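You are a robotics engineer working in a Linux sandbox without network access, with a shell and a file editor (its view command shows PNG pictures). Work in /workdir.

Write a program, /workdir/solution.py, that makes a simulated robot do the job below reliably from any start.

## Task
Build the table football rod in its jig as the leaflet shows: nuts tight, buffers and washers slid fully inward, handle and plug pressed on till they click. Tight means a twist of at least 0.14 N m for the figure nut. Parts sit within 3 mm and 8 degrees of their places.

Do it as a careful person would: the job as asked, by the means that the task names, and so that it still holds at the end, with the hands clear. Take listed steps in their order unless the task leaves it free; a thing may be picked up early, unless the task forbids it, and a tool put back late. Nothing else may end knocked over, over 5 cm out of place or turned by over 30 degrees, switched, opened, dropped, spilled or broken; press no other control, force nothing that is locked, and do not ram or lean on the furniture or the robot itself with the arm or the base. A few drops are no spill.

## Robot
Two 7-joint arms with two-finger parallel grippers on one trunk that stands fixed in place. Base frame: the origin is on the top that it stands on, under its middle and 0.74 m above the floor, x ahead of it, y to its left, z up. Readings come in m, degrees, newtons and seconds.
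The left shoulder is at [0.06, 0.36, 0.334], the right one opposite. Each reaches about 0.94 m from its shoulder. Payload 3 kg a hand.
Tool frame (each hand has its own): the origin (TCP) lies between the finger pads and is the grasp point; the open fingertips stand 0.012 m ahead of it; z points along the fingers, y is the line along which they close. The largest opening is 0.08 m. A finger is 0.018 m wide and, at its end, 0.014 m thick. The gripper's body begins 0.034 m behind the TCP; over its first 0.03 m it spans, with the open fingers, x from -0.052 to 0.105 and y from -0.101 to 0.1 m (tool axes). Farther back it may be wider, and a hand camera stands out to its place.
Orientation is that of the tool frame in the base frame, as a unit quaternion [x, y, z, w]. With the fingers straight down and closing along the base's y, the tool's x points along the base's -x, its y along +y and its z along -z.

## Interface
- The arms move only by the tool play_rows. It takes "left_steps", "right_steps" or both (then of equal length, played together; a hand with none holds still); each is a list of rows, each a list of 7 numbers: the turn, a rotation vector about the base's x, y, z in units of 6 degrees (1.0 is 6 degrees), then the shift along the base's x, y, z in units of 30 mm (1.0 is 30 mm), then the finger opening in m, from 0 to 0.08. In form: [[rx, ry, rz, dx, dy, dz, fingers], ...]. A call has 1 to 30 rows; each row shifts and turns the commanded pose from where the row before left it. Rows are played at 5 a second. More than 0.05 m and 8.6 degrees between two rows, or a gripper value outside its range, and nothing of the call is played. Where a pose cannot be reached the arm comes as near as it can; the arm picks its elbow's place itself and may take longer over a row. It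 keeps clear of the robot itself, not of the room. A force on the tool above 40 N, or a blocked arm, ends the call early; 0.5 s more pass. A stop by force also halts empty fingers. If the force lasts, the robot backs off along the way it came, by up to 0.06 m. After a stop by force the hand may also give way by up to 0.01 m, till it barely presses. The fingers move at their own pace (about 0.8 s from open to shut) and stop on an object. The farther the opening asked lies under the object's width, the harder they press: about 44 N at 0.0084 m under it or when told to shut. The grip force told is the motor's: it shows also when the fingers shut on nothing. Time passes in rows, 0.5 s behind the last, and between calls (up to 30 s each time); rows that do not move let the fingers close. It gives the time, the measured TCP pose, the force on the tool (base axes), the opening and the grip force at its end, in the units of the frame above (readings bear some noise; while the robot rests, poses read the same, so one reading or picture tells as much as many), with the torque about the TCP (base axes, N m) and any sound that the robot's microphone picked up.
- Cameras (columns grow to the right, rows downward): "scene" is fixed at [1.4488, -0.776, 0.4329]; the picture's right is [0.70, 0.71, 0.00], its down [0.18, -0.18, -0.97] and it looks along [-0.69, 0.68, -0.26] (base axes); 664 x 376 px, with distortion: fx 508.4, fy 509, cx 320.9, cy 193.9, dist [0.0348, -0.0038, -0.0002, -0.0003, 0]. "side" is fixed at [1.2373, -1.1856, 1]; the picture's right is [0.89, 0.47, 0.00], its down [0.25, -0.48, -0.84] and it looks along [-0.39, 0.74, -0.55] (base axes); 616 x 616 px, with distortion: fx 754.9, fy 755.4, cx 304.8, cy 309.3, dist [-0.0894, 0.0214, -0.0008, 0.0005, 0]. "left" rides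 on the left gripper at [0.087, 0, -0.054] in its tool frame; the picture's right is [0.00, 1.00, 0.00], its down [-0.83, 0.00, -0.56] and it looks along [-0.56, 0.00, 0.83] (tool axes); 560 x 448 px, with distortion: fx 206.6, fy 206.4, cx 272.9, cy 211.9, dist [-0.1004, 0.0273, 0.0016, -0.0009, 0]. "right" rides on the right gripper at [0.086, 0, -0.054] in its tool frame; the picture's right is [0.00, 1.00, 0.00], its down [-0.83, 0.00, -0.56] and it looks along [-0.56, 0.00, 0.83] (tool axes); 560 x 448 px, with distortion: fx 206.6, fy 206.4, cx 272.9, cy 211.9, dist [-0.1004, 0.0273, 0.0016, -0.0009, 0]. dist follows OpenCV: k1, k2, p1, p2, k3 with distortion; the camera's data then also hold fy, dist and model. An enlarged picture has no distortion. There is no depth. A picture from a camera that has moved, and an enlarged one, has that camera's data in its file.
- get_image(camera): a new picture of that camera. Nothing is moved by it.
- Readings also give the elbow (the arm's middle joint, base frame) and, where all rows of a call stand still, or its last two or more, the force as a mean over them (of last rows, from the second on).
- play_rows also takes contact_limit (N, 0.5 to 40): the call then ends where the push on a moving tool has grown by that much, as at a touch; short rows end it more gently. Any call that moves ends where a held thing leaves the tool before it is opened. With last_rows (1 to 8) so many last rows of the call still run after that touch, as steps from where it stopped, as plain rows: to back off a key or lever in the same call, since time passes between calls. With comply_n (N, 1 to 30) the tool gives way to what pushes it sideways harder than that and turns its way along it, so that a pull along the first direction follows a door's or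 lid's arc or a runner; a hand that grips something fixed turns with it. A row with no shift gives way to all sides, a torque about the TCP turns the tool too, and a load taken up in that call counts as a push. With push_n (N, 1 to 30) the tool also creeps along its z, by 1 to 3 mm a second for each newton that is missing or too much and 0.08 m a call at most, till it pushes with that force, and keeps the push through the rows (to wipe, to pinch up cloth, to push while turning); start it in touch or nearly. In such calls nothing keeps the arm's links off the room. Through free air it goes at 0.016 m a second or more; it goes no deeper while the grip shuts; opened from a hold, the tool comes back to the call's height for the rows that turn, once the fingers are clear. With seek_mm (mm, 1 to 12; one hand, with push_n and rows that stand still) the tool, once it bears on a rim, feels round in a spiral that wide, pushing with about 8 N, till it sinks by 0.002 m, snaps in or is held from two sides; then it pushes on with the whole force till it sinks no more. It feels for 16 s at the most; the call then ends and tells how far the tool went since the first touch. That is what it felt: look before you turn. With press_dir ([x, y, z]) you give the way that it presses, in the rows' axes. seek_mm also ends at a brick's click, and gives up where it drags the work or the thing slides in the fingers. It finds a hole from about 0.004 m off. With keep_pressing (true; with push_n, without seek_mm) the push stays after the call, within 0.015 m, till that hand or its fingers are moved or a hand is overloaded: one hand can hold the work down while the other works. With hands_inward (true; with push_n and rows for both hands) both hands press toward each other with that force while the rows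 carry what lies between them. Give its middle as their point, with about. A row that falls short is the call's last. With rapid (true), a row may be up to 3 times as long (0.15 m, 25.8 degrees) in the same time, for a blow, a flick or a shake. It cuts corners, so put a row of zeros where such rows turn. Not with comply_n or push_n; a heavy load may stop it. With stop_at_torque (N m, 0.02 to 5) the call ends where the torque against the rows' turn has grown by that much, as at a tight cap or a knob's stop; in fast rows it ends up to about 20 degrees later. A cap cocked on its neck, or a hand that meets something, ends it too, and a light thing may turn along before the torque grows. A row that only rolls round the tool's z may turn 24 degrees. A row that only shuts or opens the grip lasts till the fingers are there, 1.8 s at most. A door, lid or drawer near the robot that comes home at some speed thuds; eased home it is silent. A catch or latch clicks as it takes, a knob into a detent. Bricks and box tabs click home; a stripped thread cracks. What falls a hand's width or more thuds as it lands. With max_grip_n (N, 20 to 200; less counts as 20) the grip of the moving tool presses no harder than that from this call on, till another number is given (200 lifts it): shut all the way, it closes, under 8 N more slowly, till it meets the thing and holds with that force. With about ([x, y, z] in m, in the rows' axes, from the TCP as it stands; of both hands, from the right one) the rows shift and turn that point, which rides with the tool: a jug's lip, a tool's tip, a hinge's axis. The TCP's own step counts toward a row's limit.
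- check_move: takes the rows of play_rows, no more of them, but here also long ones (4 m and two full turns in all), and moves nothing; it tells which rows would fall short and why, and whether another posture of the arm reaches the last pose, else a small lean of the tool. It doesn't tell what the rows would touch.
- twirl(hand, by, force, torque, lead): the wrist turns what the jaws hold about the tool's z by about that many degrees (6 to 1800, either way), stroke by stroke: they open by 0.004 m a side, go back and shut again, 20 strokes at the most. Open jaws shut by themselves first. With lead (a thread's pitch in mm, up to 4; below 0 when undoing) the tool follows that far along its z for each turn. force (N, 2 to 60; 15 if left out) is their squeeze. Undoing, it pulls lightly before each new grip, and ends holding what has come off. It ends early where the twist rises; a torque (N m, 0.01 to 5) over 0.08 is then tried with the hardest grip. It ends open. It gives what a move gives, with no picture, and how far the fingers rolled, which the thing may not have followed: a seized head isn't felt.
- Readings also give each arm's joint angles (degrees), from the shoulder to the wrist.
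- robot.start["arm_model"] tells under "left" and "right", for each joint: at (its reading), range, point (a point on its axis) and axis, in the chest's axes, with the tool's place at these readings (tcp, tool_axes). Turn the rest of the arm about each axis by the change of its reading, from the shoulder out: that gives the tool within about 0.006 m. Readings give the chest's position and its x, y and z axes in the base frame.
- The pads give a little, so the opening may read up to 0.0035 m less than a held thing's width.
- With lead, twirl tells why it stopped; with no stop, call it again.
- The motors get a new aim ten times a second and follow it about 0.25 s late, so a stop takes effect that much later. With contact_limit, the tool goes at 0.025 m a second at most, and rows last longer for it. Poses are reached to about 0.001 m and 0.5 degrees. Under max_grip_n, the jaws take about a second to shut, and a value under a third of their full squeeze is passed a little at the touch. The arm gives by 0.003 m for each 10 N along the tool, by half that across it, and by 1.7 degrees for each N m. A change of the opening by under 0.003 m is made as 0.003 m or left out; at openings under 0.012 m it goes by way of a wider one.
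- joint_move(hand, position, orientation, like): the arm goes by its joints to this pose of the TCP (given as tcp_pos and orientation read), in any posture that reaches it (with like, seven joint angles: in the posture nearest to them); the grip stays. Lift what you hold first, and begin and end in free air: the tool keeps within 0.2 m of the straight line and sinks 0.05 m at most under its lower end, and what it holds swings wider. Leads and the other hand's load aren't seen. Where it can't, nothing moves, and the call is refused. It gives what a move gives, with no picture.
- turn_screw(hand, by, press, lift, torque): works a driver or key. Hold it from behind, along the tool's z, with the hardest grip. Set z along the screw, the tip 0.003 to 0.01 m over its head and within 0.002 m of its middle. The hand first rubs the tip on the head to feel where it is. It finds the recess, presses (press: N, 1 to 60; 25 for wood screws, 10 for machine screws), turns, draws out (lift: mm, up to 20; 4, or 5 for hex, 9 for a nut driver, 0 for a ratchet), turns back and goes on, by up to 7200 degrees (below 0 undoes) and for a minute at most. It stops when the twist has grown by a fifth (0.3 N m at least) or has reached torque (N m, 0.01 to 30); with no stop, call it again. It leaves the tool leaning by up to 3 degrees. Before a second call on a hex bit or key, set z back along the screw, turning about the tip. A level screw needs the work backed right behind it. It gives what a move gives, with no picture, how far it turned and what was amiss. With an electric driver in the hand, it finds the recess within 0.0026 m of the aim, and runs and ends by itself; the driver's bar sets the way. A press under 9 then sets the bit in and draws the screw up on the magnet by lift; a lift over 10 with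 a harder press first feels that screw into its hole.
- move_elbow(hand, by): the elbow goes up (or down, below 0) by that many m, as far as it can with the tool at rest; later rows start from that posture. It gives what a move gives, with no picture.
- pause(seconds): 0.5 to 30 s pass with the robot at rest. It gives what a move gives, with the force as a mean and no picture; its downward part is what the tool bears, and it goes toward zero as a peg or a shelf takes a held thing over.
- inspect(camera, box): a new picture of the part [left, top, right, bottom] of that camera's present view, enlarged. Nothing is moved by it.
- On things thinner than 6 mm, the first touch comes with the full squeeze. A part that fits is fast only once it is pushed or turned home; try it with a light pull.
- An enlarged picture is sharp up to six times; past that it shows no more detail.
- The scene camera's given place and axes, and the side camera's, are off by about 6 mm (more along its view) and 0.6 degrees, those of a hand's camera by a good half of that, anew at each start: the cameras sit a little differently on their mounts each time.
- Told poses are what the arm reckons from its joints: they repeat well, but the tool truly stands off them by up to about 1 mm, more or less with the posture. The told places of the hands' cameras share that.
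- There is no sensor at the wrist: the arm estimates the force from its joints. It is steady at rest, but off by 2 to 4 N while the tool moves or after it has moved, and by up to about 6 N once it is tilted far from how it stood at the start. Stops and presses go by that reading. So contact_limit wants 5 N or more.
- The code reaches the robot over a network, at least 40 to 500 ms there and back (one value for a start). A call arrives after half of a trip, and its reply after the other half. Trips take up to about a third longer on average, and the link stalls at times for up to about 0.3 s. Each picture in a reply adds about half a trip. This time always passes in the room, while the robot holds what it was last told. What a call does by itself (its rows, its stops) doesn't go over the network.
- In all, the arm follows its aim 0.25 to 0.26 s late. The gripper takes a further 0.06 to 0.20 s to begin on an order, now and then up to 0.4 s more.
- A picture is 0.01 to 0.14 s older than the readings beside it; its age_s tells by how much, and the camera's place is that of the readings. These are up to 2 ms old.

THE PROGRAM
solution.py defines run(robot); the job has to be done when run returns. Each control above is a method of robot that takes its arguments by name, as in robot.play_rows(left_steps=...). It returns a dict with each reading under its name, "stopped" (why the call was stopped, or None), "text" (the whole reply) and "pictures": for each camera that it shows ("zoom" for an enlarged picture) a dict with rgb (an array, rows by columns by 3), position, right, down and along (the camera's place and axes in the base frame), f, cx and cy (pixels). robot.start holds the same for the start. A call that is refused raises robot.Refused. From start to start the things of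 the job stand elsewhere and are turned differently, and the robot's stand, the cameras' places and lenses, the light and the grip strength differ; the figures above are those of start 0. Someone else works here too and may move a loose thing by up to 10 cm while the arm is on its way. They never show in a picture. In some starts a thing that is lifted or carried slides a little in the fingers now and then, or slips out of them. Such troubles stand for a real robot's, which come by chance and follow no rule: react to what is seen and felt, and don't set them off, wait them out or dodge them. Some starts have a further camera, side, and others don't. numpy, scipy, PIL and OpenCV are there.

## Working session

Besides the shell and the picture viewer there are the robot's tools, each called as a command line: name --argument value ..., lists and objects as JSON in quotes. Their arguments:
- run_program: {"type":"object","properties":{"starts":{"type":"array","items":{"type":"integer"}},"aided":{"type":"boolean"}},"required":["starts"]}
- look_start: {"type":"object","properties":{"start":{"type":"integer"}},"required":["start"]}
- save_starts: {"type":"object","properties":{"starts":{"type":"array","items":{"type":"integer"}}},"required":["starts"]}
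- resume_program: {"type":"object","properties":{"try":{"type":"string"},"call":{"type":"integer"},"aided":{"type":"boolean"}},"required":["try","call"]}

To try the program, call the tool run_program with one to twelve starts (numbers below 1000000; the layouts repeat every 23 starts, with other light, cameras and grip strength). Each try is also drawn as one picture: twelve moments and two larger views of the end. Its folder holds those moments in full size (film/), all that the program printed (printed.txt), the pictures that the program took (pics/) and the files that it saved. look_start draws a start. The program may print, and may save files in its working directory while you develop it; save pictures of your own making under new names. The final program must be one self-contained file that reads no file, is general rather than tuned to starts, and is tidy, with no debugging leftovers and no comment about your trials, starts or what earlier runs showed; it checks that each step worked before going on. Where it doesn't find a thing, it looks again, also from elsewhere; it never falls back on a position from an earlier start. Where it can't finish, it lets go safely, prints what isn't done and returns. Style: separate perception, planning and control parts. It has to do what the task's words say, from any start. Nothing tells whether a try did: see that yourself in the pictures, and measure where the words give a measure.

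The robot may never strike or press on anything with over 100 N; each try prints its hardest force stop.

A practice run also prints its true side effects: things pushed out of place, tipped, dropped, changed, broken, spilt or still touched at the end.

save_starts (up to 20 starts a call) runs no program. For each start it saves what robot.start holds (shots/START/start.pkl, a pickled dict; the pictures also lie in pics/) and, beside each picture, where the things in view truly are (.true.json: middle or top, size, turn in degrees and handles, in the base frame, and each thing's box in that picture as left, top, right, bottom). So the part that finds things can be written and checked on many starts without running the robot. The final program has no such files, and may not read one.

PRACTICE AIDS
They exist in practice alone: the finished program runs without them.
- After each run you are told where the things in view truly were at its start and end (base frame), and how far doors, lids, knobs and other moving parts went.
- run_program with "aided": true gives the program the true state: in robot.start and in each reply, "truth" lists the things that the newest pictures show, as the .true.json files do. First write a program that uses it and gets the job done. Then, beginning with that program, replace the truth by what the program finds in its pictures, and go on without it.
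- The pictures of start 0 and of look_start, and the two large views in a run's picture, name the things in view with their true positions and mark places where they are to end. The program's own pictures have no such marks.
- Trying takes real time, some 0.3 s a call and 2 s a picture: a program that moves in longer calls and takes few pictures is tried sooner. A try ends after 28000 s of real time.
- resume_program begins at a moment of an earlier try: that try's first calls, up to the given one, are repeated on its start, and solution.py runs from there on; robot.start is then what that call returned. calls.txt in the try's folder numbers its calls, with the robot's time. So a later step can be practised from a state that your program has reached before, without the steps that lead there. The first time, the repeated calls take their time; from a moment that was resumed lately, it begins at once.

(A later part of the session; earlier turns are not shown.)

```bash
cd /workdir && cat src/a_model.py src/b_perception.py
```

```text
"""Builds the table football rod in its jig, in the order of the leaflet.

Parts of this file:
  geometry    rigid transforms and the shapes of the parts and of the hand
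  perception  finding parts in the hand cameras' pictures, camera calibration
  planning    grasps, viewpoints and free places
  control     moving the arms and fingers
  task        the leaflet's steps, each with its check

Lengths are in metres and angles in degrees; shapes are drawn in millimetres.
"""
import contextlib
import itertools
from dataclasses import dataclass, replace
from functools import partial

import cv2
import numpy as np
from scipy.ndimage import median_filter
from scipy.spatial.transform import Rotation

MM = 0.001


class Trouble(Exception):
    """A step did not work."""


# ============================================================================
# Geometry
# ============================================================================

def shift(x=0.0, y=0.0, z=0.0):
    pose = np.eye(4)
    pose[:3, 3] = x, y, z
    return pose


def turn(x=0.0, y=0.0, z=0.0):
    pose = np.eye(4)
    pose[:3, :3] = Rotation.from_rotvec([x, y, z], degrees=True).as_matrix()
    return pose


def twist(six):
    return shift(*six[:3]) @ turn(*six[3:6])


def inverse(pose):
    return np.linalg.inv(pose)


def apply(pose, points):
    return np.asarray(points) @ pose[:3, :3].T + pose[:3, 3]


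def origin(pose):
    return pose[:3, 3].copy()


def moved(pose, by):
    """The pose shifted along the base's axes."""
    return shift(*by) @ pose


def raised(pose, by):
    return shift(z=by) @ pose


def at_height(pose, z):
    return raised(pose, z - pose[2, 3])


def rotation_vector(pose):
    return Rotation.from_matrix(pose[:3, :3]).as_rotvec(degrees=True)


def difference(pose, reference):
    """Shift and turn that lead from the reference to the pose, in the base's axes."""
    return np.r_[origin(pose) - origin(reference), rotation_vector(pose @ inverse(reference))]


def is_near(pose, reference, distance, angle):
    miss = difference(pose, reference)
    return length(miss[:3]) < distance and length(miss[3:]) < angle


def heading(pose):
    """Turn about the vertical of a pose whose z axis points roughly up."""
    return np.degrees(np.arctan2(pose[1, 0] - pose[0, 1], pose[0, 0] + pose[1, 1]))


def levelled(pose):
    return shift(*origin(pose)) @ turn(z=heading(pose))


def through(right, left):
    """The upright pose midway between two points whose y axis runs from the first to the second."""
    x, y, z = (left - right) / length(left - right)
    return shift(*(left + right) / 2) @ turn(z=np.degrees(np.arctan2(-x, y))) @ turn(x=np.degrees(np.arcsin(z)))


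def tilt(pose, reference=np.eye(4), axis=2):
    """The angle between an axis of the pose and the same axis of the reference."""
    return np.degrees(np.arccos(np.clip(pose[:3, axis] @ reference[:3, axis], -1, 1)))


def spun_toward(pose, direction):
    """The pose turned about its y so that its z comes nearest to the direction."""
    x, _, z = direction @ pose[:3, :3]
    return pose @ turn(y=np.degrees(np.arctan2(x, z)))


def wrapped(angle, middle=0.0):
    return (angle - middle + 180.0) % 360.0 - 180.0 + middle


def length(vector):
    return float(np.linalg.norm(vector))


UP, DOWN = np.array([0.0, 0.0, 1.0]), np.array([0.0, 0.0, -1.0])
FINGERS_DOWN = turn(y=180)


def tool_down(position, yaw=0.0):
    return shift(*position) @ turn(z=yaw) @ FINGERS_DOWN


def tool_yaw(tool):
    return heading(tool @ FINGERS_DOWN)


def lean(tool):
    return tilt(tool, FINGERS_DOWN)


def box(xs, ys, zs, rounding=0.3):
    low, high = np.sort([xs, ys, zs], axis=1).T
    octant = np.array([v for v in itertools.product(range(4), repeat=3) if sum(v) == 3], float)
    octant /= np.linalg.norm(octant, axis=1, keepdims=True)
    signs = np.array(list(itertools.product((-1, 1), repeat=3)))
    corners = signs[:, None] * ((high - low) / 2 - rounding + rounding * octant)
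    return ((low + high) / 2 + corners).reshape(-1, 3) * MM


def lathe(profile, axis="z", at=(0, 0, 0), sides=48):
    """Body of revolution from (radius, place along the axis) pairs."""
    angles = np.arange(sides) * 2 * np.pi / sides
    rings = np.vstack([np.c_[r * np.cos(angles), r * np.sin(angles), np.full(sides, h)] for r, h in profile])
    return (np.roll(rings, "zxy".index(axis), axis=1) + at) * MM


def cylinder(radius, start, end, axis="z", chamfer=0.6, at=(0, 0, 0)):
    return lathe([(radius - chamfer, start), (radius, start + chamfer),
                  (radius, end - chamfer), (radius - chamfer, end)], axis, at)


@dataclass
class Piece:
    """A convex piece of a shape.

    cue names the colour by which its outline shows; without one it only hides
    other outlines. With a normal it is a mark on a face, such as a hole.
    """
    points: np.ndarray
    cue: str = None
    normal: tuple = None


# A figure's half has its origin on the stud's axis in the joint face, x toward
# the feet and z along the stud. Round parts for the rod have their axis along y.

def figure_half(side):
    return [Piece(box((-20, 22), (-14.95, 14.95), (0, 14 * side), 3.0), "red"),
            Piece(box((-39.9, -20), (-8.9, 8.9), (0, 10 * side), 3.8), "red"),
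            Piece(box((22, 34), (-8.5, 8.5), (0, 8.5 * side), 0.8)),
            Piece(box((34, 60.2), (-6.9, 6.9), (0, 5.5 * side), 1.2), "red"),
            Piece(box((60.2, 74.9), (-11.9, 11.9), (0, 7.4 * side), 1.5), "dark"),
            Piece(lathe([(7.5, -15.5), (7.5, 15.5)], "y", sides=12))]


def nest_shape():
    pieces = [Piece(box((-24.45, 24.45), (-18.45, 18.45), (-19.8, 0)), "wood")]
    for sx, sy in itertools.product((-1, 1), repeat=2):
        pieces += [Piece(box((24.45 * sx, 13.55 * sx), (18.45 * sy, 15.5 * sy), (-1, 7)), "wood"),
                   Piece(box((24.45 * sx, 21.5 * sx), (15.5 * sy, 8.9 * sy), (-1, 7)), "wood")]
    return pieces


def hand_shape(gap):
    """Fingers and palm in the tool frame, a little oversize."""
    half = gap / MM / 2
    pieces = [Piece(box((-30, 30), (-101, 101), (-90, -35), 3))]
    for side in (-1, 1):
        tip = box((-9.3, 9.3), (side * (half - 0.3), side * (half + 14.5)), (-6, 10.5), 1.5)
        neck = box((-9.3, 9.3), (side * (half + 8), side * (half + 16)), (-8, -5))
        wrist = box((-10.5, 10.5), (side * (half + 12), side * (half + 27)), (-34, -21))
        pieces += [Piece(tip), Piece(np.vstack([neck, wrist]))]
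    return pieces


def slab(xs, ys, z, step):
    """A grid of points at one z."""
    axes = [np.linspace(low, high, int(np.ceil((high - low) / step)) + 1) for low, high in (xs, ys)]
    return np.stack(np.meshgrid(*axes, [z]), axis=-1).reshape(-1, 3) * MM


FINGER_POINTS = np.vstack([slab((-9.7, 9.7), (0, np.interp(z, (-22, -6), (27, 15))), z, 2) for z in range(12, -34, -4)])
BODY_POINTS = np.vstack([slab((-20, 20), (-102, 102), -33, 4), slab((-27, 27), (-102, 102), -60, 4),
                         slab((-54, -26), (-19, 19), -46, 4), slab((74, 100), (-14, 14), -49, 4),
                         slab((74, 114), (-14, 14), -68, 4)])


def hand_points(gap):
    """Points all through the fingers, the palm and the camera, in the tool frame."""
    finger = FINGER_POINTS + (0, gap / 2, 0)
    return np.vstack([finger, finger * (1, -1, 1), BODY_POINTS])


def disc(radius, height):
    return lathe([(radius, height)])


@dataclass(eq=False)
class Kind:
    """A kind of part.

    A lie is a pose in which it can rest over a point of the mat, with the turn after which it
    looks the same again; the first is the one to fit it from. The look is the coloured pieces by
    which it is told from afar. The stand is what may hide some of it while it lies there.
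    """
    name: str
    shape: list
    lies: list
    look: list = None
    stand: tuple = ()

    def __post_init__(self):
        self.look = self.look or [piece for piece in self.shape if piece.cue == self.shape[0].cue]
        self.points = np.vstack([piece.points for piece in self.shape if piece.cue] or [self.shape[0].points])
        self.middle = (self.points.min(axis=0) + self.points.max(axis=0)) / 2
        self.is_long = np.ptp(self.points, axis=0).max() > 50 * MM


@dataclass(eq=False)
class Part:
    """A part in its pose; it is studied once that has been seen from two sides."""
    kind: Kind
    pose: np.ndarray
    studied: bool = False

    @property
    def outlines(self):
        return [apply(self.pose, piece.points) for piece in self.kind.shape]

    @property
    def middle(self):
        return apply(self.pose, self.kind.middle)

    def is_at(self, other):
        return length(self.middle - other.middle) < 14 * MM

    def is_seated_as(self, other):
        return other is not None and is_near(other.pose, self.pose, 2.5 * MM, 5)


def lying(height, repeat, attitude=np.eye(4)):
    return shift(z=height * MM) @ attitude, repeat


NEST_PITCH = 150 * MM
FOOT_REST = Piece(box((62, 73), (-10, 10), (-19.8, 7)), "wood")
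NEST = Kind("nest", nest_shape(), [lying(32, 360)], nest_shape() + [FOOT_REST])
PLATE = Kind("plate", [Piece(box((-57, 70), (-186, 186), (-32, -19.8)))]
             + [Piece(FOOT_REST.points + (0, k * NEST_PITCH, 0)) for k in (-1, 0, 1)], [])
BACK = Kind("figure back", figure_half(-1) + [Piece(cylinder(2.5, -7, 24))], [lying(14, 360)])
FRONT = Kind("figure front", figure_half(1) + [Piece(disc(2.9, 14), "hole", (0, 0, 1))], [lying(0, 360)])
NUT = Kind("nut", [Piece(cylinder(10.47, 0, 10), "brass")], [lying(0, 0), lying(10.5, 180, turn(x=90))])
BUFFER = Kind("buffer", [Piece(cylinder(13.48, -11, 11, "y"), "dark")], [lying(13.5, 180), lying(11, 0, turn(x=90))])
WASHER = Kind("washer", [Piece(cylinder(13.5, -2, 2, "y"), "white")], [lying(13.5, 180), lying(2, 0, turn(x=90))],
              stand=(Piece(box((-11, 11), (-6, 6), (-13.5, -5))),))
HANDLE = Kind("handle", [Piece(cylinder(15.96, -50.1, 50.1, "y"), "dark")], [lying(16, 180)])
PLUG = Kind("plug", [Piece(lathe([(13.2, 0), (13.45, 0.4), (13.45, 10.15), (12.95, 11.4), (11.7, 11.9)], "y"), "red"),
                     Piece(lathe([(7.97, -10.1), (8.97, -8), (8.97, 0)], "y"), "red")],
            [lying(13.5, 360), lying(10.1, 0, turn(x=90)), lying(11.9, 0, turn(x=-90))])
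GREY_BAND = Piece(cylinder(7.05, -31, 31, "y", 0.2), "dark")
ROD = Kind("rod", [GREY_BAND, Piece(cylinder(7, -593, -31, "y")), Piece(cylinder(7, 31, 37, "y"))], [lying(26, 360)],
           [GREY_BAND, Piece(box((-7, 7), (-130, -31), (-7, 7)), "other"), Piece(box((-7, 7), (42, 52), (-7, 7)), "mat")])

FIGURE = Kind("figure", figure_half(1) + figure_half(-1), [])
ROD_PIECE = Kind("piece of rod", [Piece(cylinder(7, -35, 35, "y"))], [])

COUNTS = {BACK: 3, FRONT: 3, HANDLE: 1, PLUG: 1, NUT: 3, BUFFER: 2, WASHER: 2, ROD: 1}
ROUND = (BUFFER, WASHER, HANDLE, PLUG)

RING_STOP = 19 * MM
NEST_ABOVE_MAT = 32 * MM
HALF_THICKNESS = 14 * MM
STUD_TIP = 24 * MM
SEAT_IN_NEST = shift(-1 * MM, 0, HALF_THICKNESS)
BAND_FROM_MIDDLE_HOLE = shift(y=333 * MM)
ROD_ENDS = {-1: 260 * MM, 1: 370 * MM}
HALF_LENGTHS = {BUFFER: 11 * MM, WASHER: 2 * MM, HANDLE: 50 * MM}
HANDLE_BORE = 59 * MM
SPIGOT = 10 * MM
THREAD_PITCH = 0.8 * MM
FINGER_EDGE = 9 * MM


# ============================================================================
# Perception
# ============================================================================

# Each cue is higher on the thing that it names than on what lies around it.
CUES = {"red": lambda r, g, b: r - g,
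        "wood": lambda r, g, b: r - b,
        "brass": lambda r, g, b: (r + g) / 2 - b,
        "dark": lambda r, g, b: -(r + g + b) / 3,
        "white": lambda r, g, b: 150 * np.log(r / g) + 45 * np.log(np.minimum(g, 100)),
        "hole": lambda r, g, b: -r}


class View:
    """A picture of a hand camera, with the tool's pose and the camera's mount."""

    def __init__(self, picture, tool, mount, gap):
        self.rgb = picture["rgb"]
        self.focal = np.array([picture["f"], picture.get("fy", picture["f"])])
        self.middle = np.array([picture["cx"], picture["cy"]])
        self.dist = np.array(picture.get("dist", np.zeros(5)), float)
        self.tool, self.mount, self.gap = tool, mount, gap
        self._cues = {}

    @property
    def camera(self):
        return self.tool @ self.mount

    @property
    def size(self):
        return np.array(self.rgb.shape[1::-1])

    def pixels(self, local):
        """Pixels of points given in the camera's frame."""
        depth = np.maximum(local[:, 2], 0.005)
        x, y = np.clip(local[:, 0] / depth, -3, 3), np.clip(local[:, 1] / depth, -3, 3)
        k1, k2, p1, p2, k3 = self.dist
        r2 = x * x + y * y
        radial = 1 + r2 * (k1 + r2 * (k2 + r2 * k3))
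        bent = np.c_[x * radial + 2 * p1 * x * y + p2 * (r2 + 2 * x * x),
                     y * radial + p1 * (r2 + 2 * y * y) + 2 * p2 * x * y]
        return bent * self.focal + self.middle

    def project(self, points):
        return self.pixels(apply(inverse(self.camera), np.atleast_2d(points)))

    def cue(self, name):
        if name not in self._cues:
            mixed = CUES[name](*cv2.split(self.rgb.astype(np.float32) + 8))
            self._cues[name] = cv2.GaussianBlur(mixed, (0, 0), 1.0)
        return self._cues[name]

    def hand_outlines(self):
        to_camera = inverse(self.mount)
        return [hull(self.pixels(apply(to_camera, piece.points)))[1] for piece in hand_shape(self.gap)]


def sample(image, pixels):
    pixels = pixels.astype(np.float32)
    return cv2.remap(image, pixels[..., 0], pixels[..., 1], cv2.INTER_LINEAR, borderMode=cv2.BORDER_REPLICATE)


def hull(pixels):
    index = cv2.convexHull(pixels.astype(np.float32), returnPoints=False)[:, 0]
    return index, pixels[index]


def depth_inside(polygon, pixels):
    """How far pixels lie inside a convex polygon; negative outside."""
    edges = np.roll(polygon, -1, axis=0) - polygon
    sizes = np.linalg.norm(edges, axis=1)
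    real = sizes > 1e-6
    if not real.any():
        return np.full(len(pixels), -np.inf)
    outward = np.c_[edges[real, 1], -edges[real, 0]] / sizes[real, None]
    return -(pixels @ outward.T - (polygon[real] * outward).sum(axis=1)).max(axis=1)


def outline(view, shape, to_camera, spacing=4.0):
    """Points on the shape's visible outline, as (cue, points in its frame, outward normals)."""
    local = [apply(to_camera, piece.points) for piece in shape]
    hulls = [hull(view.pixels(points)) for points in local]
    hand = view.hand_outlines()
    found = []
    for piece, points, (index, polygon) in zip(shape, local, hulls):
        if piece.cue is None:
            continue
        if piece.normal is not None:
            sight = points.mean(axis=0)
            if (to_camera[:3, :3] @ piece.normal) @ sight > -0.2 * length(sight):
                continue
        edges = np.roll(polygon, -1, axis=0) - polygon
        sizes = np.linalg.norm(edges, axis=1)
        run = np.r_[0, np.cumsum(sizes)]
        along = np.arange(spacing / 2, run[-1], max(spacing, run[-1] / 1000))
< truncated lines 406-483 >
...x[-1]
                for k, (view, (points, normals, edges)) in enumerate(zip(views, matches))]

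    def improved(x, matches, scale, weight):
        for _ in range(2):
            miss = np.concatenate(misses(x, matches))
            slope = np.array([np.concatenate(misses(x + 1e-3 * step, matches)) - miss
                              for step in np.diag(spread)]).T * 1e3
            change = np.zeros(len(x))
            for _ in range(8):
                trust = weight / (1 + ((miss + slope @ change) / scale) ** 2)
                change = -np.linalg.solve(slope.T @ (slope * trust[:, None]) + np.eye(len(x)),
                                          slope.T @ (trust * miss) + x / spread)
            x = x + change * spread
        return x

    if search:
        x = improved(x, [shifted_matches(view, shape, place(x, k), search) for k, view in enumerate(views)], 50, 0.02)
    for reach in reaches:
        matches, sought = zip(*(edge_matches(view, shape, placed(x, k), reach) for k, view in enumerate(views)))
        x = improved(x, matches, max(reach / 4, 0.7), 0.1)
    shares = [(np.abs(miss) < 1.5).sum() / max(total, 20) for miss, total in zip(misses(x, matches), sought)]
    return x[:count], shares


def fit_pose(views, shape, guess, spread, search=5 * MM, axes=np.eye(4), reaches=(12, 8, 5, 3, 3)):
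    """The pose near the guess at which the shape matches the views, and the share of outline that matches.

    spread gives the guess's uncertainty along and about the axes, by default those of the base.
    """
    frame = moved(axes, origin(guess) - origin(axes))
    cameras, within = [inverse(view.camera) @ frame for view in views], inverse(frame) @ guess
    x, shares = align(views, shape, lambda x, k: cameras[k] @ twist(x) @ within, spread, search, reaches)
    return frame @ twist(x) @ within, min(shares)


def with_covers(shape, pose, covers):
    """The shape, with the parts that stand before it as pieces that hide its outline."""
    return shape + [Piece(apply(inverse(pose), points)) for part in covers for points in part.outlines]


def held_pose(view, kind, held):
    """The pose in the tool frame of the part between the fingers, or None. It may have slid or swung."""
    shape = kind.shape
    if kind is BUFFER:
        closing = held[1, :3]
        squash = max(0.0, 1 - (view.gap + MM) / np.ptp(kind.points @ closing))
        shape = [Piece(kind.points - squash * np.outer(kind.points @ closing, closing), "dark")]
    tries = [(0, 5 * MM, (1.5 * MM, 0.3 * MM, 0.7 * MM, 0.7, 2, 0.7), 0.0)]
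    tries += [(swing, 14 * MM, (6 * MM, 0.3 * MM, 3 * MM, 1.5, 8, 1.5), 0.1) for swing in (0, -15, 15, -30, 30)]
    best, score = None, 0.35
    for swing, search, spread, handicap in tries:
        pose, share = fit_pose([view], shape, view.tool @ turn(y=swing) @ held, spread, search, view.tool)
        if share - handicap > score:
            best, score = inverse(view.tool) @ pose, share - handicap
        if score > 0.8:
            break
    return best


def calibrate(views, nest):
    """The camera's true mount, and the nest's pose, from views of a nest at different wrist angles."""
    told = views[0].mount
    spread = [5 * MM] * 3 + [0.5] * 3 + [6 * MM] * 3 + [0.1, 0.1, 2.0]

    def place(x, k):
        return inverse(views[k].tool @ told @ twist(x[:6])) @ nest @ twist(x[6:12])

    x, shares = align(views, NEST.shape, place, spread, 16 * MM, (14, 10, 7, 5, 3, 3))
    return told @ twist(x[:6]), nest @ twist(x[6:12]), min(shares)


def ramp(values, low, high):
    return np.clip((values - low) / (high - low), 0, 1)


def narrower(image, cells):
    """The image without its patches that are wider than so many cells."""
    return cv2.morphologyEx(image, cv2.MORPH_TOPHAT, cv2.getStructuringElement(cv2.MORPH_ELLIPSE, (cells, cells)))


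def grown(mask, cells):
    return cv2.dilate(mask, cv2.getStructuringElement(cv2.MORPH_ELLIPSE, (2 * cells + 1, 2 * cells + 1)))


class Chart:
    """A picture redrawn as a map of the bench, with its colours sorted by comparing them to the mat's."""

    CELL = 2 * MM
    CORNER = np.array([0.16, -0.64])
    CELLS = (320, 640)

    def __init__(self, view, mat, covers=(), plate=None):
        """covers are outlines of known things, which are left out; on the plate dark and white tell nothing."""
        self.eye, self.mat, self.level = origin(view.camera), mat, mat + 12 * MM
        cells = np.indices(self.CELLS).reshape(2, -1).T
        points = np.c_[self.CORNER + cells * self.CELL, np.full(len(cells), self.level)]
        pixels = view.project(points)
        seen = ((pixels > 1) & (pixels < view.size - 2)).all(axis=1)
        seen &= np.linalg.norm((points - self.eye)[:, :2], axis=1) < 1.3 * (self.eye[2] - self.level)
        for cover in view.hand_outlines():
            seen[seen] = depth_inside(cover, pixels[seen]) < -3
        self.seen = seen.reshape(self.CELLS)
        self.colours = self.sorted_colours(sample(view.rgb, pixels.reshape(*self.CELLS, 2)).astype(np.float32) + 4)
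        covered = grown(self.drawn([self.shadow(points) for points in covers]), 2)
        self.colours = {name: image * (1 - covered) for name, image in self.colours.items()}
        if plate is not None:
            for name in ("dark", "white", "other"):
                self.colours[name] *= 1 - grown(self.drawn([self.shadow(plate)]), 3)

    def shadow(self, points):
        """Where the points appear on the map."""
        return self.eye + (points - self.eye) * (self.eye[2] - self.level) / (self.eye[2] - points[:, 2:])

    def sorted_colours(self, rgb):
        bright = rgb.mean(axis=2)
        redness, yellowness = np.log(rgb[..., 0] / rgb[..., 1]), np.log(rgb[..., 1] / rgb[..., 2])
        lit = self.seen & (bright > 0.65 * np.percentile(bright[self.seen], 75))
        greenest = lit & (redness < np.percentile(redness[lit], 40))
        redness, yellowness = redness - np.median(redness[greenest]), yellowness - np.median(yellowness[greenest])
        mat = (lit & (np.abs(redness) < 0.045) & (np.abs(yellowness) < 0.045)).astype(np.uint8)
        mat = cv2.morphologyEx(mat, cv2.MORPH_OPEN, np.ones((7, 7)))
        self.on_mat = cv2.fillConvexPoly(np.zeros_like(mat), cv2.convexHull(cv2.findNonZero(mat)), 1)
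        weight = np.float32(mat + 1e-3 * lit + 1e-6)
        bright /= cv2.GaussianBlur(bright * weight, (0, 0), 12) / cv2.GaussianBlur(weight, (0, 0), 12)
        red = ramp(redness, 0.45, 0.7)
        brass = ramp(yellowness, 0.4, 0.6) * (1 - red)
        wood = ramp(redness, 0.17, 0.25) * ramp(yellowness, 0.1, 0.18) * (1 - red) * (1 - brass)
        grey = (1 - red) * (1 - brass) * (1 - wood)
        other = np.maximum(ramp(np.hypot(redness, yellowness), 0.04, 0.08), ramp(np.abs(np.log(bright)), 0.35, 0.55))
        colours = {"red": red, "brass": brass, "wood": wood, "other": other,
                   "dark": narrower(grey * ramp(bright, 0.85, 0.5), 29),
                   "white": narrower(grey * ramp(bright, 0.95, 1.25) * ramp(redness, 0.03, 0.07), 17)}
        return {name: np.float32(image * grown(self.on_mat, 3) * self.seen) for name, image in colours.items()}

    @classmethod
    def drawn(cls, polygons, size=None):
        """The union of convex polygons, on the map's cells or on a patch of that many cells about the origin."""
        image = np.zeros(cls.CELLS if size is None else (size, size), np.uint8)
        corner = cls.CORNER if size is None else -(size // 2) * cls.CELL
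        for points in polygons:
            cells = hull((points[:, :2] - corner) / cls.CELL)[1]
            cv2.fillConvexPoly(image, np.round(cells[:, ::-1] * 16).astype(np.int32), 1, shift=4)
        return image

    def likeness(self, look, pose, colours):
        """For every cell, how well the look in that pose over it matches the colours: 1 at best."""
        outlines = [apply(pose, piece.points) for piece in look]
        size = 2 * int(np.abs(np.vstack(outlines)[:, :2]).max() / self.CELL) + 17
        body = self.drawn(outlines, size)
        around = grown(body, 6) - grown(body, 2)
        scores = []
        for cue in {piece.cue for piece in look}:
            inside = self.drawn([points for points, piece in zip(outlines, look) if piece.cue == cue], size)
            inside = inside if inside.sum() < 100 else cv2.erode(inside, np.ones((3, 3)))
            if cue == "mat":
                scores.append(1 - cv2.filter2D(colours["other"], -1, np.float32(inside / inside.sum())))
            else:
                scores.append(cv2.filter2D(colours[cue], -1, np.float32(inside / inside.sum() - around / around.sum())))
        return (np.mean(scores, axis=0) + np.min(scores, axis=0)) / 2

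    def sightings(self, kinds, least=0.45):
        """The parts that seem to show, likeliest first. What an earlier kind explains is hidden from later ones."""
        colours, found = dict(self.colours), []
        for kind in kinds:
            poses = [turn(z=yaw) @ lie for lie, repeat in kind.lies for yaw in np.arange(0, max(repeat, 1), 7.5)]
            best, which = np.zeros(self.CELLS, np.float32), np.zeros(self.CELLS, int)
            for k, pose in enumerate(poses):
                score = self.likeness(kind.look, pose, colours)
                which[score > best], best = k, np.maximum(best, score)
            while best.max() > least:
                cell = np.unravel_index(np.argmax(best), self.CELLS)
                pose = shift(*(self.CORNER + np.array(cell) * self.CELL), self.mat) @ poses[which[cell]]
                outlines = [apply(pose, piece.points) for piece in kind.look if piece.cue != "mat"]
                middle = (outlines[0][:, 2].min() + outlines[0][:, 2].max()) / 2
                parallax = (self.eye - origin(pose))[:2] * (middle - self.level) / (self.eye[2] - self.level)
                found.append(Part(kind, moved(pose, [*parallax, 0])))
                body = self.drawn(outlines + Part(kind, pose).outlines)
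                if best[cell] > 0.7:
                    colours = {name: image * (1 - grown(body, 3)) for name, image in colours.items()}
                best[grown(body, 6) > 0] = 0
        return found


def shows_stud(view, top_face):
    """Whether bright steel stands in the middle of a figure half's upper face, and not a dark hole."""
    green = view.rgb[..., 1].astype(np.float32)
    middle, around = (np.median(sample(green, view.project(apply(top_face, disc(radius, 0)))[None]))
                      for radius in (1.3, 7))
    return middle > around + 10


def groove_depth(view, handle):
    """How clearly the handle's two grooves show where they belong, toward its +y end."""
    along, around = np.meshgrid(np.arange(0, 48, 0.25), np.radians(np.arange(-25, 26, 5)))
    eye = apply(inverse(handle), origin(view.camera))
    around += np.arctan2(eye[0], eye[2])
    points = np.stack([16 * np.sin(around), along, 16 * np.cos(around)], axis=-1) * MM
    pixels = view.project(apply(handle, points.reshape(-1, 3))).reshape(*along.shape, 2)
    profile = sample(view.rgb.mean(axis=2, dtype=np.float32), pixels).mean(axis=0)
    dips = median_filter(profile, 17, mode="nearest") - profile
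    return sum(dips[np.abs(along[0] - groove) < 2.5].max() for groove in (10, 38))


def lying_spread(kind):
    tilt = 3.0 if kind is PLUG else 0.1
    return 6 * MM, 6 * MM, 0.1 * MM, tilt, tilt, 8.0


def right_way_round(view, part):
    """A handle's outline is the same from both ends; its grooves tell which is which."""
    if part.kind is HANDLE:
        part.pose = max(part.pose, part.pose @ turn(z=180), key=lambda handle: groove_depth(view, handle))
    return part


def recognised(view, seen, mat, least):
    """The part that a close-up shows lying where one was seen from afar or earlier, or None."""
    kind, guesses = seen.kind, [seen.pose]
    for lie, repeat in kind.lies:
        yaws = [heading(seen.pose)] if kind.is_long else range(0, max(repeat, 1), 30)
        guesses += [shift(*origin(seen.pose)[:2], mat) @ turn(z=yaw) @ lie for yaw in yaws]
    pose, share = max((fit_pose([view], [*kind.shape, *kind.stand], guess, lying_spread(kind), 9 * MM)
                       for guess in guesses), key=lambda fit: fit[1])
    if kind is FRONT and shows_stud(view, pose @ shift(z=HALF_THICKNESS)):
        kind = BACK
        pose, share = fit_pose([view], kind.shape, pose @ shift(z=HALF_THICKNESS), lying_spread(kind))
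    return right_way_round(view, Part(kind, pose)) if share > least else None


def found_astray(views, seen):
    """The part that close-ups from several sides show near a sighting, at any height and slant; or None."""
    kind = seen.kind
    if kind.is_long:
        attitudes = [turn(z=heading(seen.pose) + yaw) @ turn(x, y)
                     for yaw, x, y in itertools.product((0, 180), (0, -22, 22), (0, -22, 22))]
    else:
        attitudes = [turn(z=yaw) @ turn(x) for x in (0, 35, -35, 65, -65) for yaw in range(0, 360, 45)]
        attitudes += [turn(x=90), turn(x=-90)]
    shape = [Piece(piece.points - kind.middle, piece.cue, piece.normal) for piece in kind.shape]
    fit = partial(fit_pose, views, shape, spread=[12 * MM] * 3 + [12.0] * 3)
    fits = [fit(shift(*seen.middle) @ attitude, search=25 * MM, reaches=(24, 14, 8)) for attitude in attitudes]
    fits = [fit(pose, search=0) for pose, _ in sorted(fits, key=lambda each: -each[1])[:5]]
    pose, share = max(fits, key=lambda each: each[1])
    pose = (spun_toward(pose, UP) if kind in ROUND else pose) @ shift(*-kind.middle)
    as_seen, share_as_seen = fit_pose(views, [*kind.shape, *kind.stand], seen.pose, lying_spread(kind))
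    if share_as_seen > share - 0.1:
        pose, share = as_seen, share_as_seen
    return right_way_round(views[0], Part(kind, pose, studied=True)) if share > 0.5 else None


def cross_hole(view, guess, reach=9):
    """The middle of the mouth of one of the rod's cross holes, or None if none shows within reach millimetres.

    The guess lies on the rod's axis, with y along the rod and z along the hole. Chrome mirrors
    the room in streaks along the rod, and the hole's rim is the one thing that cuts across them.
    """
    step, half = 0.1, 42
    x, y = np.meshgrid(*[np.arange(-reach - half * step, reach + half * step, step)] * 2)
    points = apply(guess, np.stack([x, y, np.full_like(x, 6.8)], axis=-1) * MM)
    pixels = view.project(points.reshape(-1, 3)).reshape(*x.shape, 2)
    skin = cv2.GaussianBlur(sample(view.rgb, pixels).astype(np.float32), (0, 0), 1.5)
    cuts = np.linalg.norm(np.gradient(skin, axis=0), axis=2)
    cuts /= cuts + 3
    u, v = np.meshgrid(*[np.arange(-half, half + 1) * step] * 2)
    radius = np.hypot(u, v) + 1e-9
    rim, beyond = (np.exp(-((radius - r) / 0.15) ** 2) * np.abs(v) / radius for r in (3.2, 3.9))
    score = cv2.filter2D(cuts, -1, np.float32(rim / rim.sum() - beyond / beyond.sum()))[half:-half, half:-half]
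    best = tuple(np.array(np.unravel_index(np.argmax(score), score.shape)) + half)
    return points[best] if score.max() > 0.2 else None
```

```bash
cd /workdir && sed -n 92,182p src/b_perception.py && cat src/c_planning.py
```

```text
            if (to_camera[:3, :3] @ piece.normal) @ sight > -0.2 * length(sight):
                continue
        edges = np.roll(polygon, -1, axis=0) - polygon
        sizes = np.linalg.norm(edges, axis=1)
        run = np.r_[0, np.cumsum(sizes)]
        along = np.arange(spacing / 2, run[-1], max(spacing, run[-1] / 1000))
        k = np.searchsorted(run, along, side="right") - 1
        part = (along - run[k]) / sizes[k]
        pixels = polygon[k] + edges[k] * part[:, None]
        normals = np.c_[edges[k, 1], -edges[k, 0]] / sizes[k, None]
        seen = ((pixels > 4) & (pixels < view.size - 5)).all(axis=1)
        covers = hand + [h[1] for other, h in zip(shape, hulls)
                         if other is not piece and other.normal is None and piece.normal is None]
        for cover in covers:
            seen &= depth_inside(cover, pixels + 3 * normals) < -1.5
        a, b = index[k][seen], np.roll(index, -1)[k][seen]
        part = part[seen] * points[a, 2] / (part[seen] * points[a, 2] + (1 - part[seen]) * points[b, 2])
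        if len(a):
            on_part = piece.points[a] + (piece.points[b] - piece.points[a]) * part[:, None]
            found.append((piece.cue, on_part, normals[seen]))
    return found


def find_edges(image, pixels, normals, reach):
    """Along each normal, the offset of the cue's steepest drop, and whether there is one."""
    steps = np.arange(-reach - 1, reach + 1.01, 0.5)
    profile = sample(image, pixels[:, None] + normals[:, None] * steps[:, None])
    drop, steps = (profile[:, :-4] - profile[:, 4:]) / 2, steps[2:-2]
    rows = np.arange(len(pixels))
    best = np.clip(np.argmax(drop * (1 - 0.4 * (steps / reach) ** 2), axis=1), 1, len(steps) - 2)
    for _ in range(3):
        uphill = (drop[rows, best + 1] > drop[rows, best]).astype(int) - (drop[rows, best - 1] > drop[rows, best])
        best = np.clip(best + uphill, 1, len(steps) - 2)
    before, peak, after = drop[rows, best - 1], drop[rows, best], drop[rows, best + 1]
    offset = steps[best] + 0.25 * (before - after) / np.minimum(before - 2 * peak + after, -1e-6)
    return offset, (peak > 1.2) & (peak >= before) & (peak >= after)


def edge_matches(view, shape, to_camera, reach):
    """Outline points, their normals and the edges found for them; also how many were sought."""
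    matches, sought = [(np.zeros((0, 3)), np.zeros((0, 2)), np.zeros((0, 2)))], 0
    for cue, points, normals in outline(view, shape, to_camera):
        pixels = view.pixels(apply(to_camera, points))
        offset, found = find_edges(view.cue(cue), pixels, normals, reach)
        matches.append((points[found], normals[found], (pixels + normals * offset[:, None])[found]))
        sought += len(points)
    return [np.concatenate(column) for column in zip(*matches)], sought


def shifted_matches(view, shape, to_camera, radius):
    """Matches from sliding the whole outline over the picture to where it fits best."""
    groups = outline(view, shape, to_camera, spacing=8.0)
    if not groups:
        return np.zeros((0, 3)), np.zeros((0, 2)), np.zeros((0, 2))
    sight = to_camera[:3, :3] @ np.vstack([g[1] for g in groups]).mean(axis=0) + origin(to_camera)
    reach = min(radius * view.focal[0] / max(sight[2], 0.02), 140.0)
    stride = max(1.5, reach / 30)
    grid = np.arange(-reach, reach + stride, stride)
    slides = np.stack(np.meshgrid(grid, grid), axis=-1).reshape(-1, 2)
    score = -0.02 * sum(len(g[1]) for g in groups) * (slides ** 2).sum(axis=1) / reach ** 2
    for cue, points, normals in groups:
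        pixels = view.pixels(apply(to_camera, points))[:, None] + slides
        across = (1.0 + stride) * normals[:, None]
        score += np.tanh((sample(view.cue(cue), pixels - across) - sample(view.cue(cue), pixels + across)) / 15).sum(0)
    points, normals = (np.vstack([g[k] for g in groups]) for k in (1, 2))
    return points, normals, view.pixels(apply(to_camera, points)) + slides[np.argmax(score)]


def align(views, shape, place, spread, search, reaches):
    """Fits parameters so that the shape's outline lies on the edges in all views.

    place(x, k) gives the shape's pose in camera k; x is expected within spread of zero.
    Each view may stand a little off its told place, and edges may all show a little too far out or in.
    Returns x and, for each view, the share of the outline that met an edge.
    """
    count, wobbles = len(spread), len(views) > 1
    spread = np.r_[spread, [0.2 * MM] * 3 * len(views) * wobbles, 0.3]
    x = np.zeros(len(spread))

    def placed(x, k):
        return shift(*x[count + 3 * k:count + 3 * k + 3 * wobbles]) @ place(x, k)

    def misses(x, matches):
        return [((view.pixels(apply(placed(x, k), points)) - edges) * normals).sum(axis=1) + x[-1]
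                for k, (view, (points, normals, edges)) in enumerate(zip(views, matches))]

    def improved(x, matches, scale, weight):
        for _ in range(2):
            miss = np.concatenate(misses(x, matches))
            slope = np.array([np.concatenate(misses(x + 1e-3 * step, matches)) - miss
                              for step in np.diag(spread)]).T * 1e3


# ============================================================================
# Planning
# ============================================================================

@dataclass
class Grip:
    """A way to hold a part that is so wide, with jaws that open by the squeeze less.

    The tool comes down the part's z at one of the yaws, till that point of the part lies so deep
    ahead of the TCP. The slant then turns it about its own x and y through the point, and the
    spins about the part's y.
    """
    point: tuple
    depth: float
    width: float
    yaws: tuple = (0, 180)
    squeeze: float = 10 * MM
    slant: tuple = (0, 0)
    spins: tuple = (0,)

    def tools(self, pose):
        return [pose @ turn(y=spin) @ shift(*np.multiply(self.point, MM)) @ turn(z=yaw) @ FINGERS_DOWN
                @ turn(*self.slant) @ shift(z=-self.depth * MM) for spin in self.spins for yaw in self.yaws]

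    def reaches(self, tool, pose):
        """Whether the point lies between the pads."""
        x, _, z = apply(inverse(tool) @ pose, np.multiply(self.point, MM))
        return abs(x) < FINGER_EDGE and z < 11.3 * MM


ACROSS, ALL_ROUND = (90, -90), tuple(range(0, 360, 45))
GRIPS = {BACK: Grip((1, 0, -7), 7.5, 30 * MM),
         FRONT: Grip((17.5, 0, 6), 7.8, 30 * MM),
         NUT: Grip((0, 0, 5), 9.5, 21 * MM, ALL_ROUND),
         BUFFER: Grip((0, 0, 0), 5, 27 * MM, ACROSS, 3 * MM),
         WASHER: Grip((0, 0, 0), 5, 27 * MM, ACROSS),
         HANDLE: Grip((0, 0, 0), 4, 32 * MM, ACROSS),
         PLUG: Grip((0, 10.5, 0), 5, 27 * MM, ACROSS),
         ROD: Grip((0, 0, 0), 3, 14 * MM, ACROSS)}
# Places along a figure half, with its width and thickness there.
FIGURE_SECTIONS = ((1, 30, 14), (17.5, 30, 14), (-14, 30, 14), (-31, 18, 10), (47, 14, 5.5), (70, 24, 7.4))
MOST_LEAN, MOST_STRAIN = 50, 145


def righting_grips(kind, swings):
    """Slanted grips across a short round part that does not lie the way it is fitted."""
    point, spins = ((0, 0, 5), (0,)) if kind is NUT else ((0, 6 if kind is PLUG else 0, 0), ALL_ROUND)
    return [replace(GRIPS[kind], point=point, depth=3.5, slant=(0, swing), spins=spins) for swing in swings]


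def fitting_grips(kind):
    """The camera stays on the outer side of the handle and the plug. A ring also goes on with the hand leaning out."""
    if kind in (HANDLE, PLUG):
        return [replace(GRIPS[kind], yaws=(-90,))]
    return [GRIPS[kind], *(righting_grips(kind, (-22, -42)) if kind in (BUFFER, WASHER) else ())]


def shifting_grips(kind):
    """Grips that are good enough to lay a part elsewhere."""
    if kind is FRONT:
        grips = [Grip((x, 0, thick - 3.5), 16.5 - thick, width * MM) for x, width, thick in FIGURE_SECTIONS]
    elif kind is BACK:
        grips = [Grip((x, 0, -3.5), 4, width * MM) for x, width, _ in FIGURE_SECTIONS]
    elif kind is HANDLE:
        grips = [replace(GRIPS[kind], point=(0, y, 0)) for y in (0, -20, 20, -40, 40)]
    else:
        grips = [GRIPS[kind], *righting_grips(kind, (-22, -42, 22, 42, 60))]
    if kind in (BUFFER, WASHER, PLUG):
        by_faces = replace(GRIPS[kind], depth=1, width=np.ptp(kind.points[:, 1]), yaws=(0, 180))
        grips += [replace(by_faces, point=(x, kind.middle[1] / MM, 4)) for x in (0, 7, -7, 12, -12)]
        grips += [replace(GRIPS[kind], point=(0, GRIPS[kind].point[1] + y, 0)) for y in (6, -6)]
    return grips + [replace(grip, slant=(roll, 0)) for grip in grips for roll in (6, -6) if not any(grip.slant)]


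def footprint(part, by=(0, 0, 0)):
    return Chart.drawn([points + by for points in part.outlines])


class Relief:
    """How high things stand over each cell of the chart."""

    def __init__(self, ground, parts):
        self.heights = ground.copy()
        for points in (points for part in parts for points in part.outlines):
            inside = Chart.drawn([points]) > 0
            self.heights[inside] = np.maximum(self.heights[inside], points[:, 2].max())

    def lift_needed(self, tool, gap):
        """How much higher the hand has to stay at this pose to touch nothing."""
        points = apply(tool, hand_points(gap))
        cells = np.round((points[:, :2] - Chart.CORNER) / Chart.CELL).astype(int)
        heights = self.heights[tuple(np.clip(cells, 0, np.array(Chart.CELLS) - 1).T)]
        return max(0.0, (heights - points[:, 2]).max())


class Bench:
    """What is known of the bench: the jig, the parts fitted in it, the loose parts and their stands."""

    def __init__(self, jig):
        self.jig = jig
        self.mat = jig[2, 3] - NEST_ABOVE_MAT
        self.plate = Part(PLATE, jig)
        self.nests = [Part(NEST, jig @ shift(y=k * NEST_PITCH)) for k in (-1, 0, 1)]
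        self.fitted, self.loose = [], []
        self.on_mat, self.wood, self.rests, self.clutter = np.zeros((4, *Chart.CELLS), bool)

    @property
    def clear_height(self):
        """At this height of the TCP a hand and its load pass over everything."""
        return self.jig[2, 3] + 70 * MM

    def seat(self, k):
        """Where the halves of figure k belong, counted from the right."""
        return self.nests[k].pose @ SEAT_IN_NEST

    def outward(self, side, distance):
        """The pose on the fitted rod's axis that far from its middle hole, with y toward that side's end."""
        return self.seat(1) @ turn(z=90 - 90 * side) @ shift(y=distance)

    def ring_seat(self, kind, side):
        """A buffer stops at the outer nest, a washer at the buffer."""
        inner = 2 * HALF_LENGTHS[BUFFER] if kind is WASHER else 0
        return self.outward(side, NEST_PITCH + RING_STOP + inner + HALF_LENGTHS[kind])

    def all_of(self, *kinds):
        return [part for part in self.loose if part.kind in kinds]

    def lacks(self, kind):
        return sum(part.kind is kind for part in self.loose + self.fitted) < COUNTS[kind]

    def add_loose(self, part):
        """Notes a part that has been found, if there is one and it is not known already."""
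        if part and not any(part.is_at(known) for known in self.loose + self.fitted):
            self.loose.append(part)

    def neighbours(self, part):
        """The other loose parts that lie within a finger's room of it."""
        room = grown(footprint(part), 14) > 0
        return [other for other in self.loose
                if other is not part and other.kind is not ROD and room[footprint(other) > 0].any()]

    def note_ground(self, chart, y):
        """Takes the mat, the wooden stands and whatever else is no part from the chart's strip about that y."""
        strip = chart.seen & (np.abs(Chart.CORNER[1] + np.arange(Chart.CELLS[1]) * Chart.CELL - y) < 0.26)
        fringes = grown(np.uint8(chart.colours["red"] + chart.colours["brass"] > 0.3), 2) > 0
        self.wood[strip] = ((chart.colours["wood"] > 0.5) & ~fringes)[strip]
        parts = grown(Chart.drawn([chart.shadow(points) for part in self.loose for points in part.outlines]), 4) > 0
        self.clutter[strip] = ((chart.colours["other"] > 0.5) & ~parts)[strip]
        self.on_mat |= chart.on_mat > 0
        for rod in self.all_of(ROD):
            self.rests |= grown(Chart.drawn(rod.outlines), 12) > 0

    def relief(self, without=(), coming=()):
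        ground = self.mat + np.where(self.wood, np.where(self.rests, 31 * MM, 6 * MM), 0)
        parts = [self.plate, *self.nests, *self.fitted, *self.loose, *coming]
        return Relief(ground, [part for part in parts if part not in without])

    def relief_with_figures(self, without):
        """The relief as it will be when the rod and the figures lie in the jig."""
        halves = [Part(kind, self.seat(k)) for kind in (BACK, FRONT) for k in range(3)]
        return self.relief([*without, *self.all_of(ROD)], [*halves, Part(ROD, self.seat(1) @ BAND_FROM_MIDDLE_HOLE)])

    def bare_mat(self, *reliefs):
        return self.on_mat & np.all([relief.heights < self.mat + MM for relief in reliefs], axis=0)

    @property
    def rods(self):
        return [part for part in self.loose + self.fitted if part.kind is ROD]

    def sliding_room(self, part):
        """Where the part can slide on the mat; it passes under the rod."""
        return self.bare_mat(self.relief([part, *self.rods])) | (grown(footprint(part), 1) > 0)


def viewpoint(mount, target, yaw, angle, distance, lean=(0, 0)):
    """The tool pose from which the camera sees the target at that angle to the fingers."""
    local = origin(mount) + distance * np.array([-np.sin(np.radians(angle)), 0, np.cos(np.radians(angle))])
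    return shift(*target) @ turn(z=yaw) @ FINGERS_DOWN @ turn(*lean) @ shift(*-local)


def calibration_poses(arm, nest):
    """Views of a nest that differ enough in yaw and lean to tell the camera's mount."""
    views = [(80, 20, 0, 0.16), (80, 45, -20, 0.2), (0, 15, 0, 0.16), (0, 45, 0, 0.2), (0, 45, 25, 0.16),
             (0, 10, -25, 0.16), (-90, 45, 0, 0.2), (-90, 20, 0, 0.16)]
    return [viewpoint(arm.mount, origin(nest), yaw * arm.side, angle, distance, (0, lean))
            for yaw, angle, lean, distance in views]


def survey_pose(arm, x, y):
    """The camera looks down on the whole depth of the mat from over this spot."""
    return viewpoint(arm.mount, (x, y, 0), 0, 17, 0.34, (0, 17))


def camera_over(arm, yaw, target, height):
    """The upright tool pose at that yaw and height from which the camera looks almost straight down on the target."""
    return tool_down((*target[:2], height), yaw) @ shift(-0.88 * arm.mount[0, 3])


def wrist_strain(arm, *tools):
    """How far the tool poses may turn the wrist from the middle of its range; endless where they are out of reach."""
    return max(abs(arm.wrist_turn(tool)) + lean(tool) if arm.reaches(tool) else np.inf for tool in tools)


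def in_turn(bench, parts, seat):
    """The parts in the order to fetch them: first any that lie on top of something, then the nearest."""
    return sorted(parts, key=lambda part: (part.middle[2] < bench.mat + 19 * MM, length(part.middle - origin(seat))))


def way_in(relief, arm, grips, pose, later=None):
    """The first (grip, tool pose, opening) with which the hand fits in by a part, or None.

    later is the pose that the part is to get, for which the wrist must have room too.
    """
    def strain(tool):
        return wrist_strain(arm, tool, tool if later is None else later @ inverse(pose) @ tool)

    for grip in grips:
        tools = [tool for tool in grip.tools(pose)
                 if lean(tool) < MOST_LEAN and strain(tool) < MOST_STRAIN and not arm.has_failed_at(tool)]
        ways = [(relief.lift_needed(tool, grip.width + play + 2 * MM), tool, grip.width + play)
                for tool in sorted(tools, key=lambda tool: strain(tool) + 3 * lean(tool))
                for play in (14 * MM, 10 * MM, 6 * MM)]
        for lift, tool, opening in sorted(ways, key=lambda way: round(way[0] / (2 * MM))):
            if grip.reaches(raised(tool, lift), pose):
                return grip, raised(tool, lift), opening
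    return None


def way_out(bench, part, tool, gap):
    """The shift that draws a part out from under the rod, so that it can be lifted."""
    above = [points for rod in bench.rods if rod.pose[2, 3] > part.middle[2] for points in rod.outlines]
    under = grown(Chart.drawn(above), 3) > 0
    if not under[footprint(part) > 0].any():
        return np.zeros(3)
    relief, room = bench.relief([part]), bench.sliding_room(part)
    ways = [origin(turn(z=angle) @ shift(1)) for angle in range(0, 360, 20)]
    for distance in np.arange(1, 16) * 5 * MM:
        ways = [way for way in ways if room[footprint(part, distance * way) > 0].all()
                and relief.lift_needed(moved(tool, distance * way), gap) < MM]
        for way in ways:
            if not under[footprint(part, distance * way) > 0].any():
                return distance * way
    raise Trouble(f"the {part.kind.name} is caught under the rod")


def release_pose(load, place):
    """The tool pose that lays the load at that place. What the hand cannot lean, the part tips by itself."""
    tool = place @ inverse(load.pose)
    excess = rotation_vector(tool_down((0, 0, 0), tool_yaw(tool)) @ inverse(tool)) * max(0, 1 - 30 / max(lean(tool), 1))
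    tool = shift(*origin(place)) @ turn(*excess) @ shift(*-origin(place)) @ tool
    points = np.vstack([apply(load.pose, load.kind.points), hand_points(load.grip.width)])
    return raised(tool, apply(place, load.kind.points)[:, 2].min() - apply(tool, points)[:, 2].min())


def free_place(bench, arm):
    """The nearest pose on the mat at which the arm can lay down its load and take it again for fitting."""
    load, kind = arm.load, arm.load.kind
    now, later = bench.relief(), bench.relief_with_figures([])
    taboo = np.uint8(~bench.bare_mat(now, later) | bench.clutter)
    places = []
    for yaw in ALL_ROUND:
        pose = shift(z=bench.mat) @ turn(z=yaw) @ kind.lies[0][0]
        if wrist_strain(arm, moved(release_pose(load, pose), origin(load.taken))) < MOST_STRAIN - 15:
            needed = grown(Chart.drawn(Part(kind, pose).outlines, 101), 12 if kind in ROUND else 6)
            for cell in np.argwhere(cv2.dilate(taboo, needed)[::4, ::4] == 0) * 4:
                places.append(moved(pose, [*(Chart.CORNER + cell * Chart.CELL), 0]))
    for pose in sorted(places, key=lambda pose: length(origin(pose) - origin(load.taken))):
        if now.lift_needed(release_pose(load, pose), load.grip.width + 20 * MM) < MM and any(
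                later.lift_needed(tool, 56 * MM) == 0 and wrist_strain(arm, tool) < MOST_STRAIN - 5
                for tool in fitting_grips(kind)[0].tools(pose)):
            return pose
    return None


def search_pattern(way, step):
    """Offsets across the way of an insertion, nearest first."""
    first = DOWN if abs(way[2]) < 0.7 else np.array([0.0, 1.0, 0.0])
    spots = [(0, 0), (1, 0), (-1, 0), (0, 1), (0, -1), (1, 1), (1, -1), (-1, 1), (-1, -1), (2, 0), (-2, 0)]
    return [step * (a * first + b * np.cross(way, first)) for a, b in spots]
```

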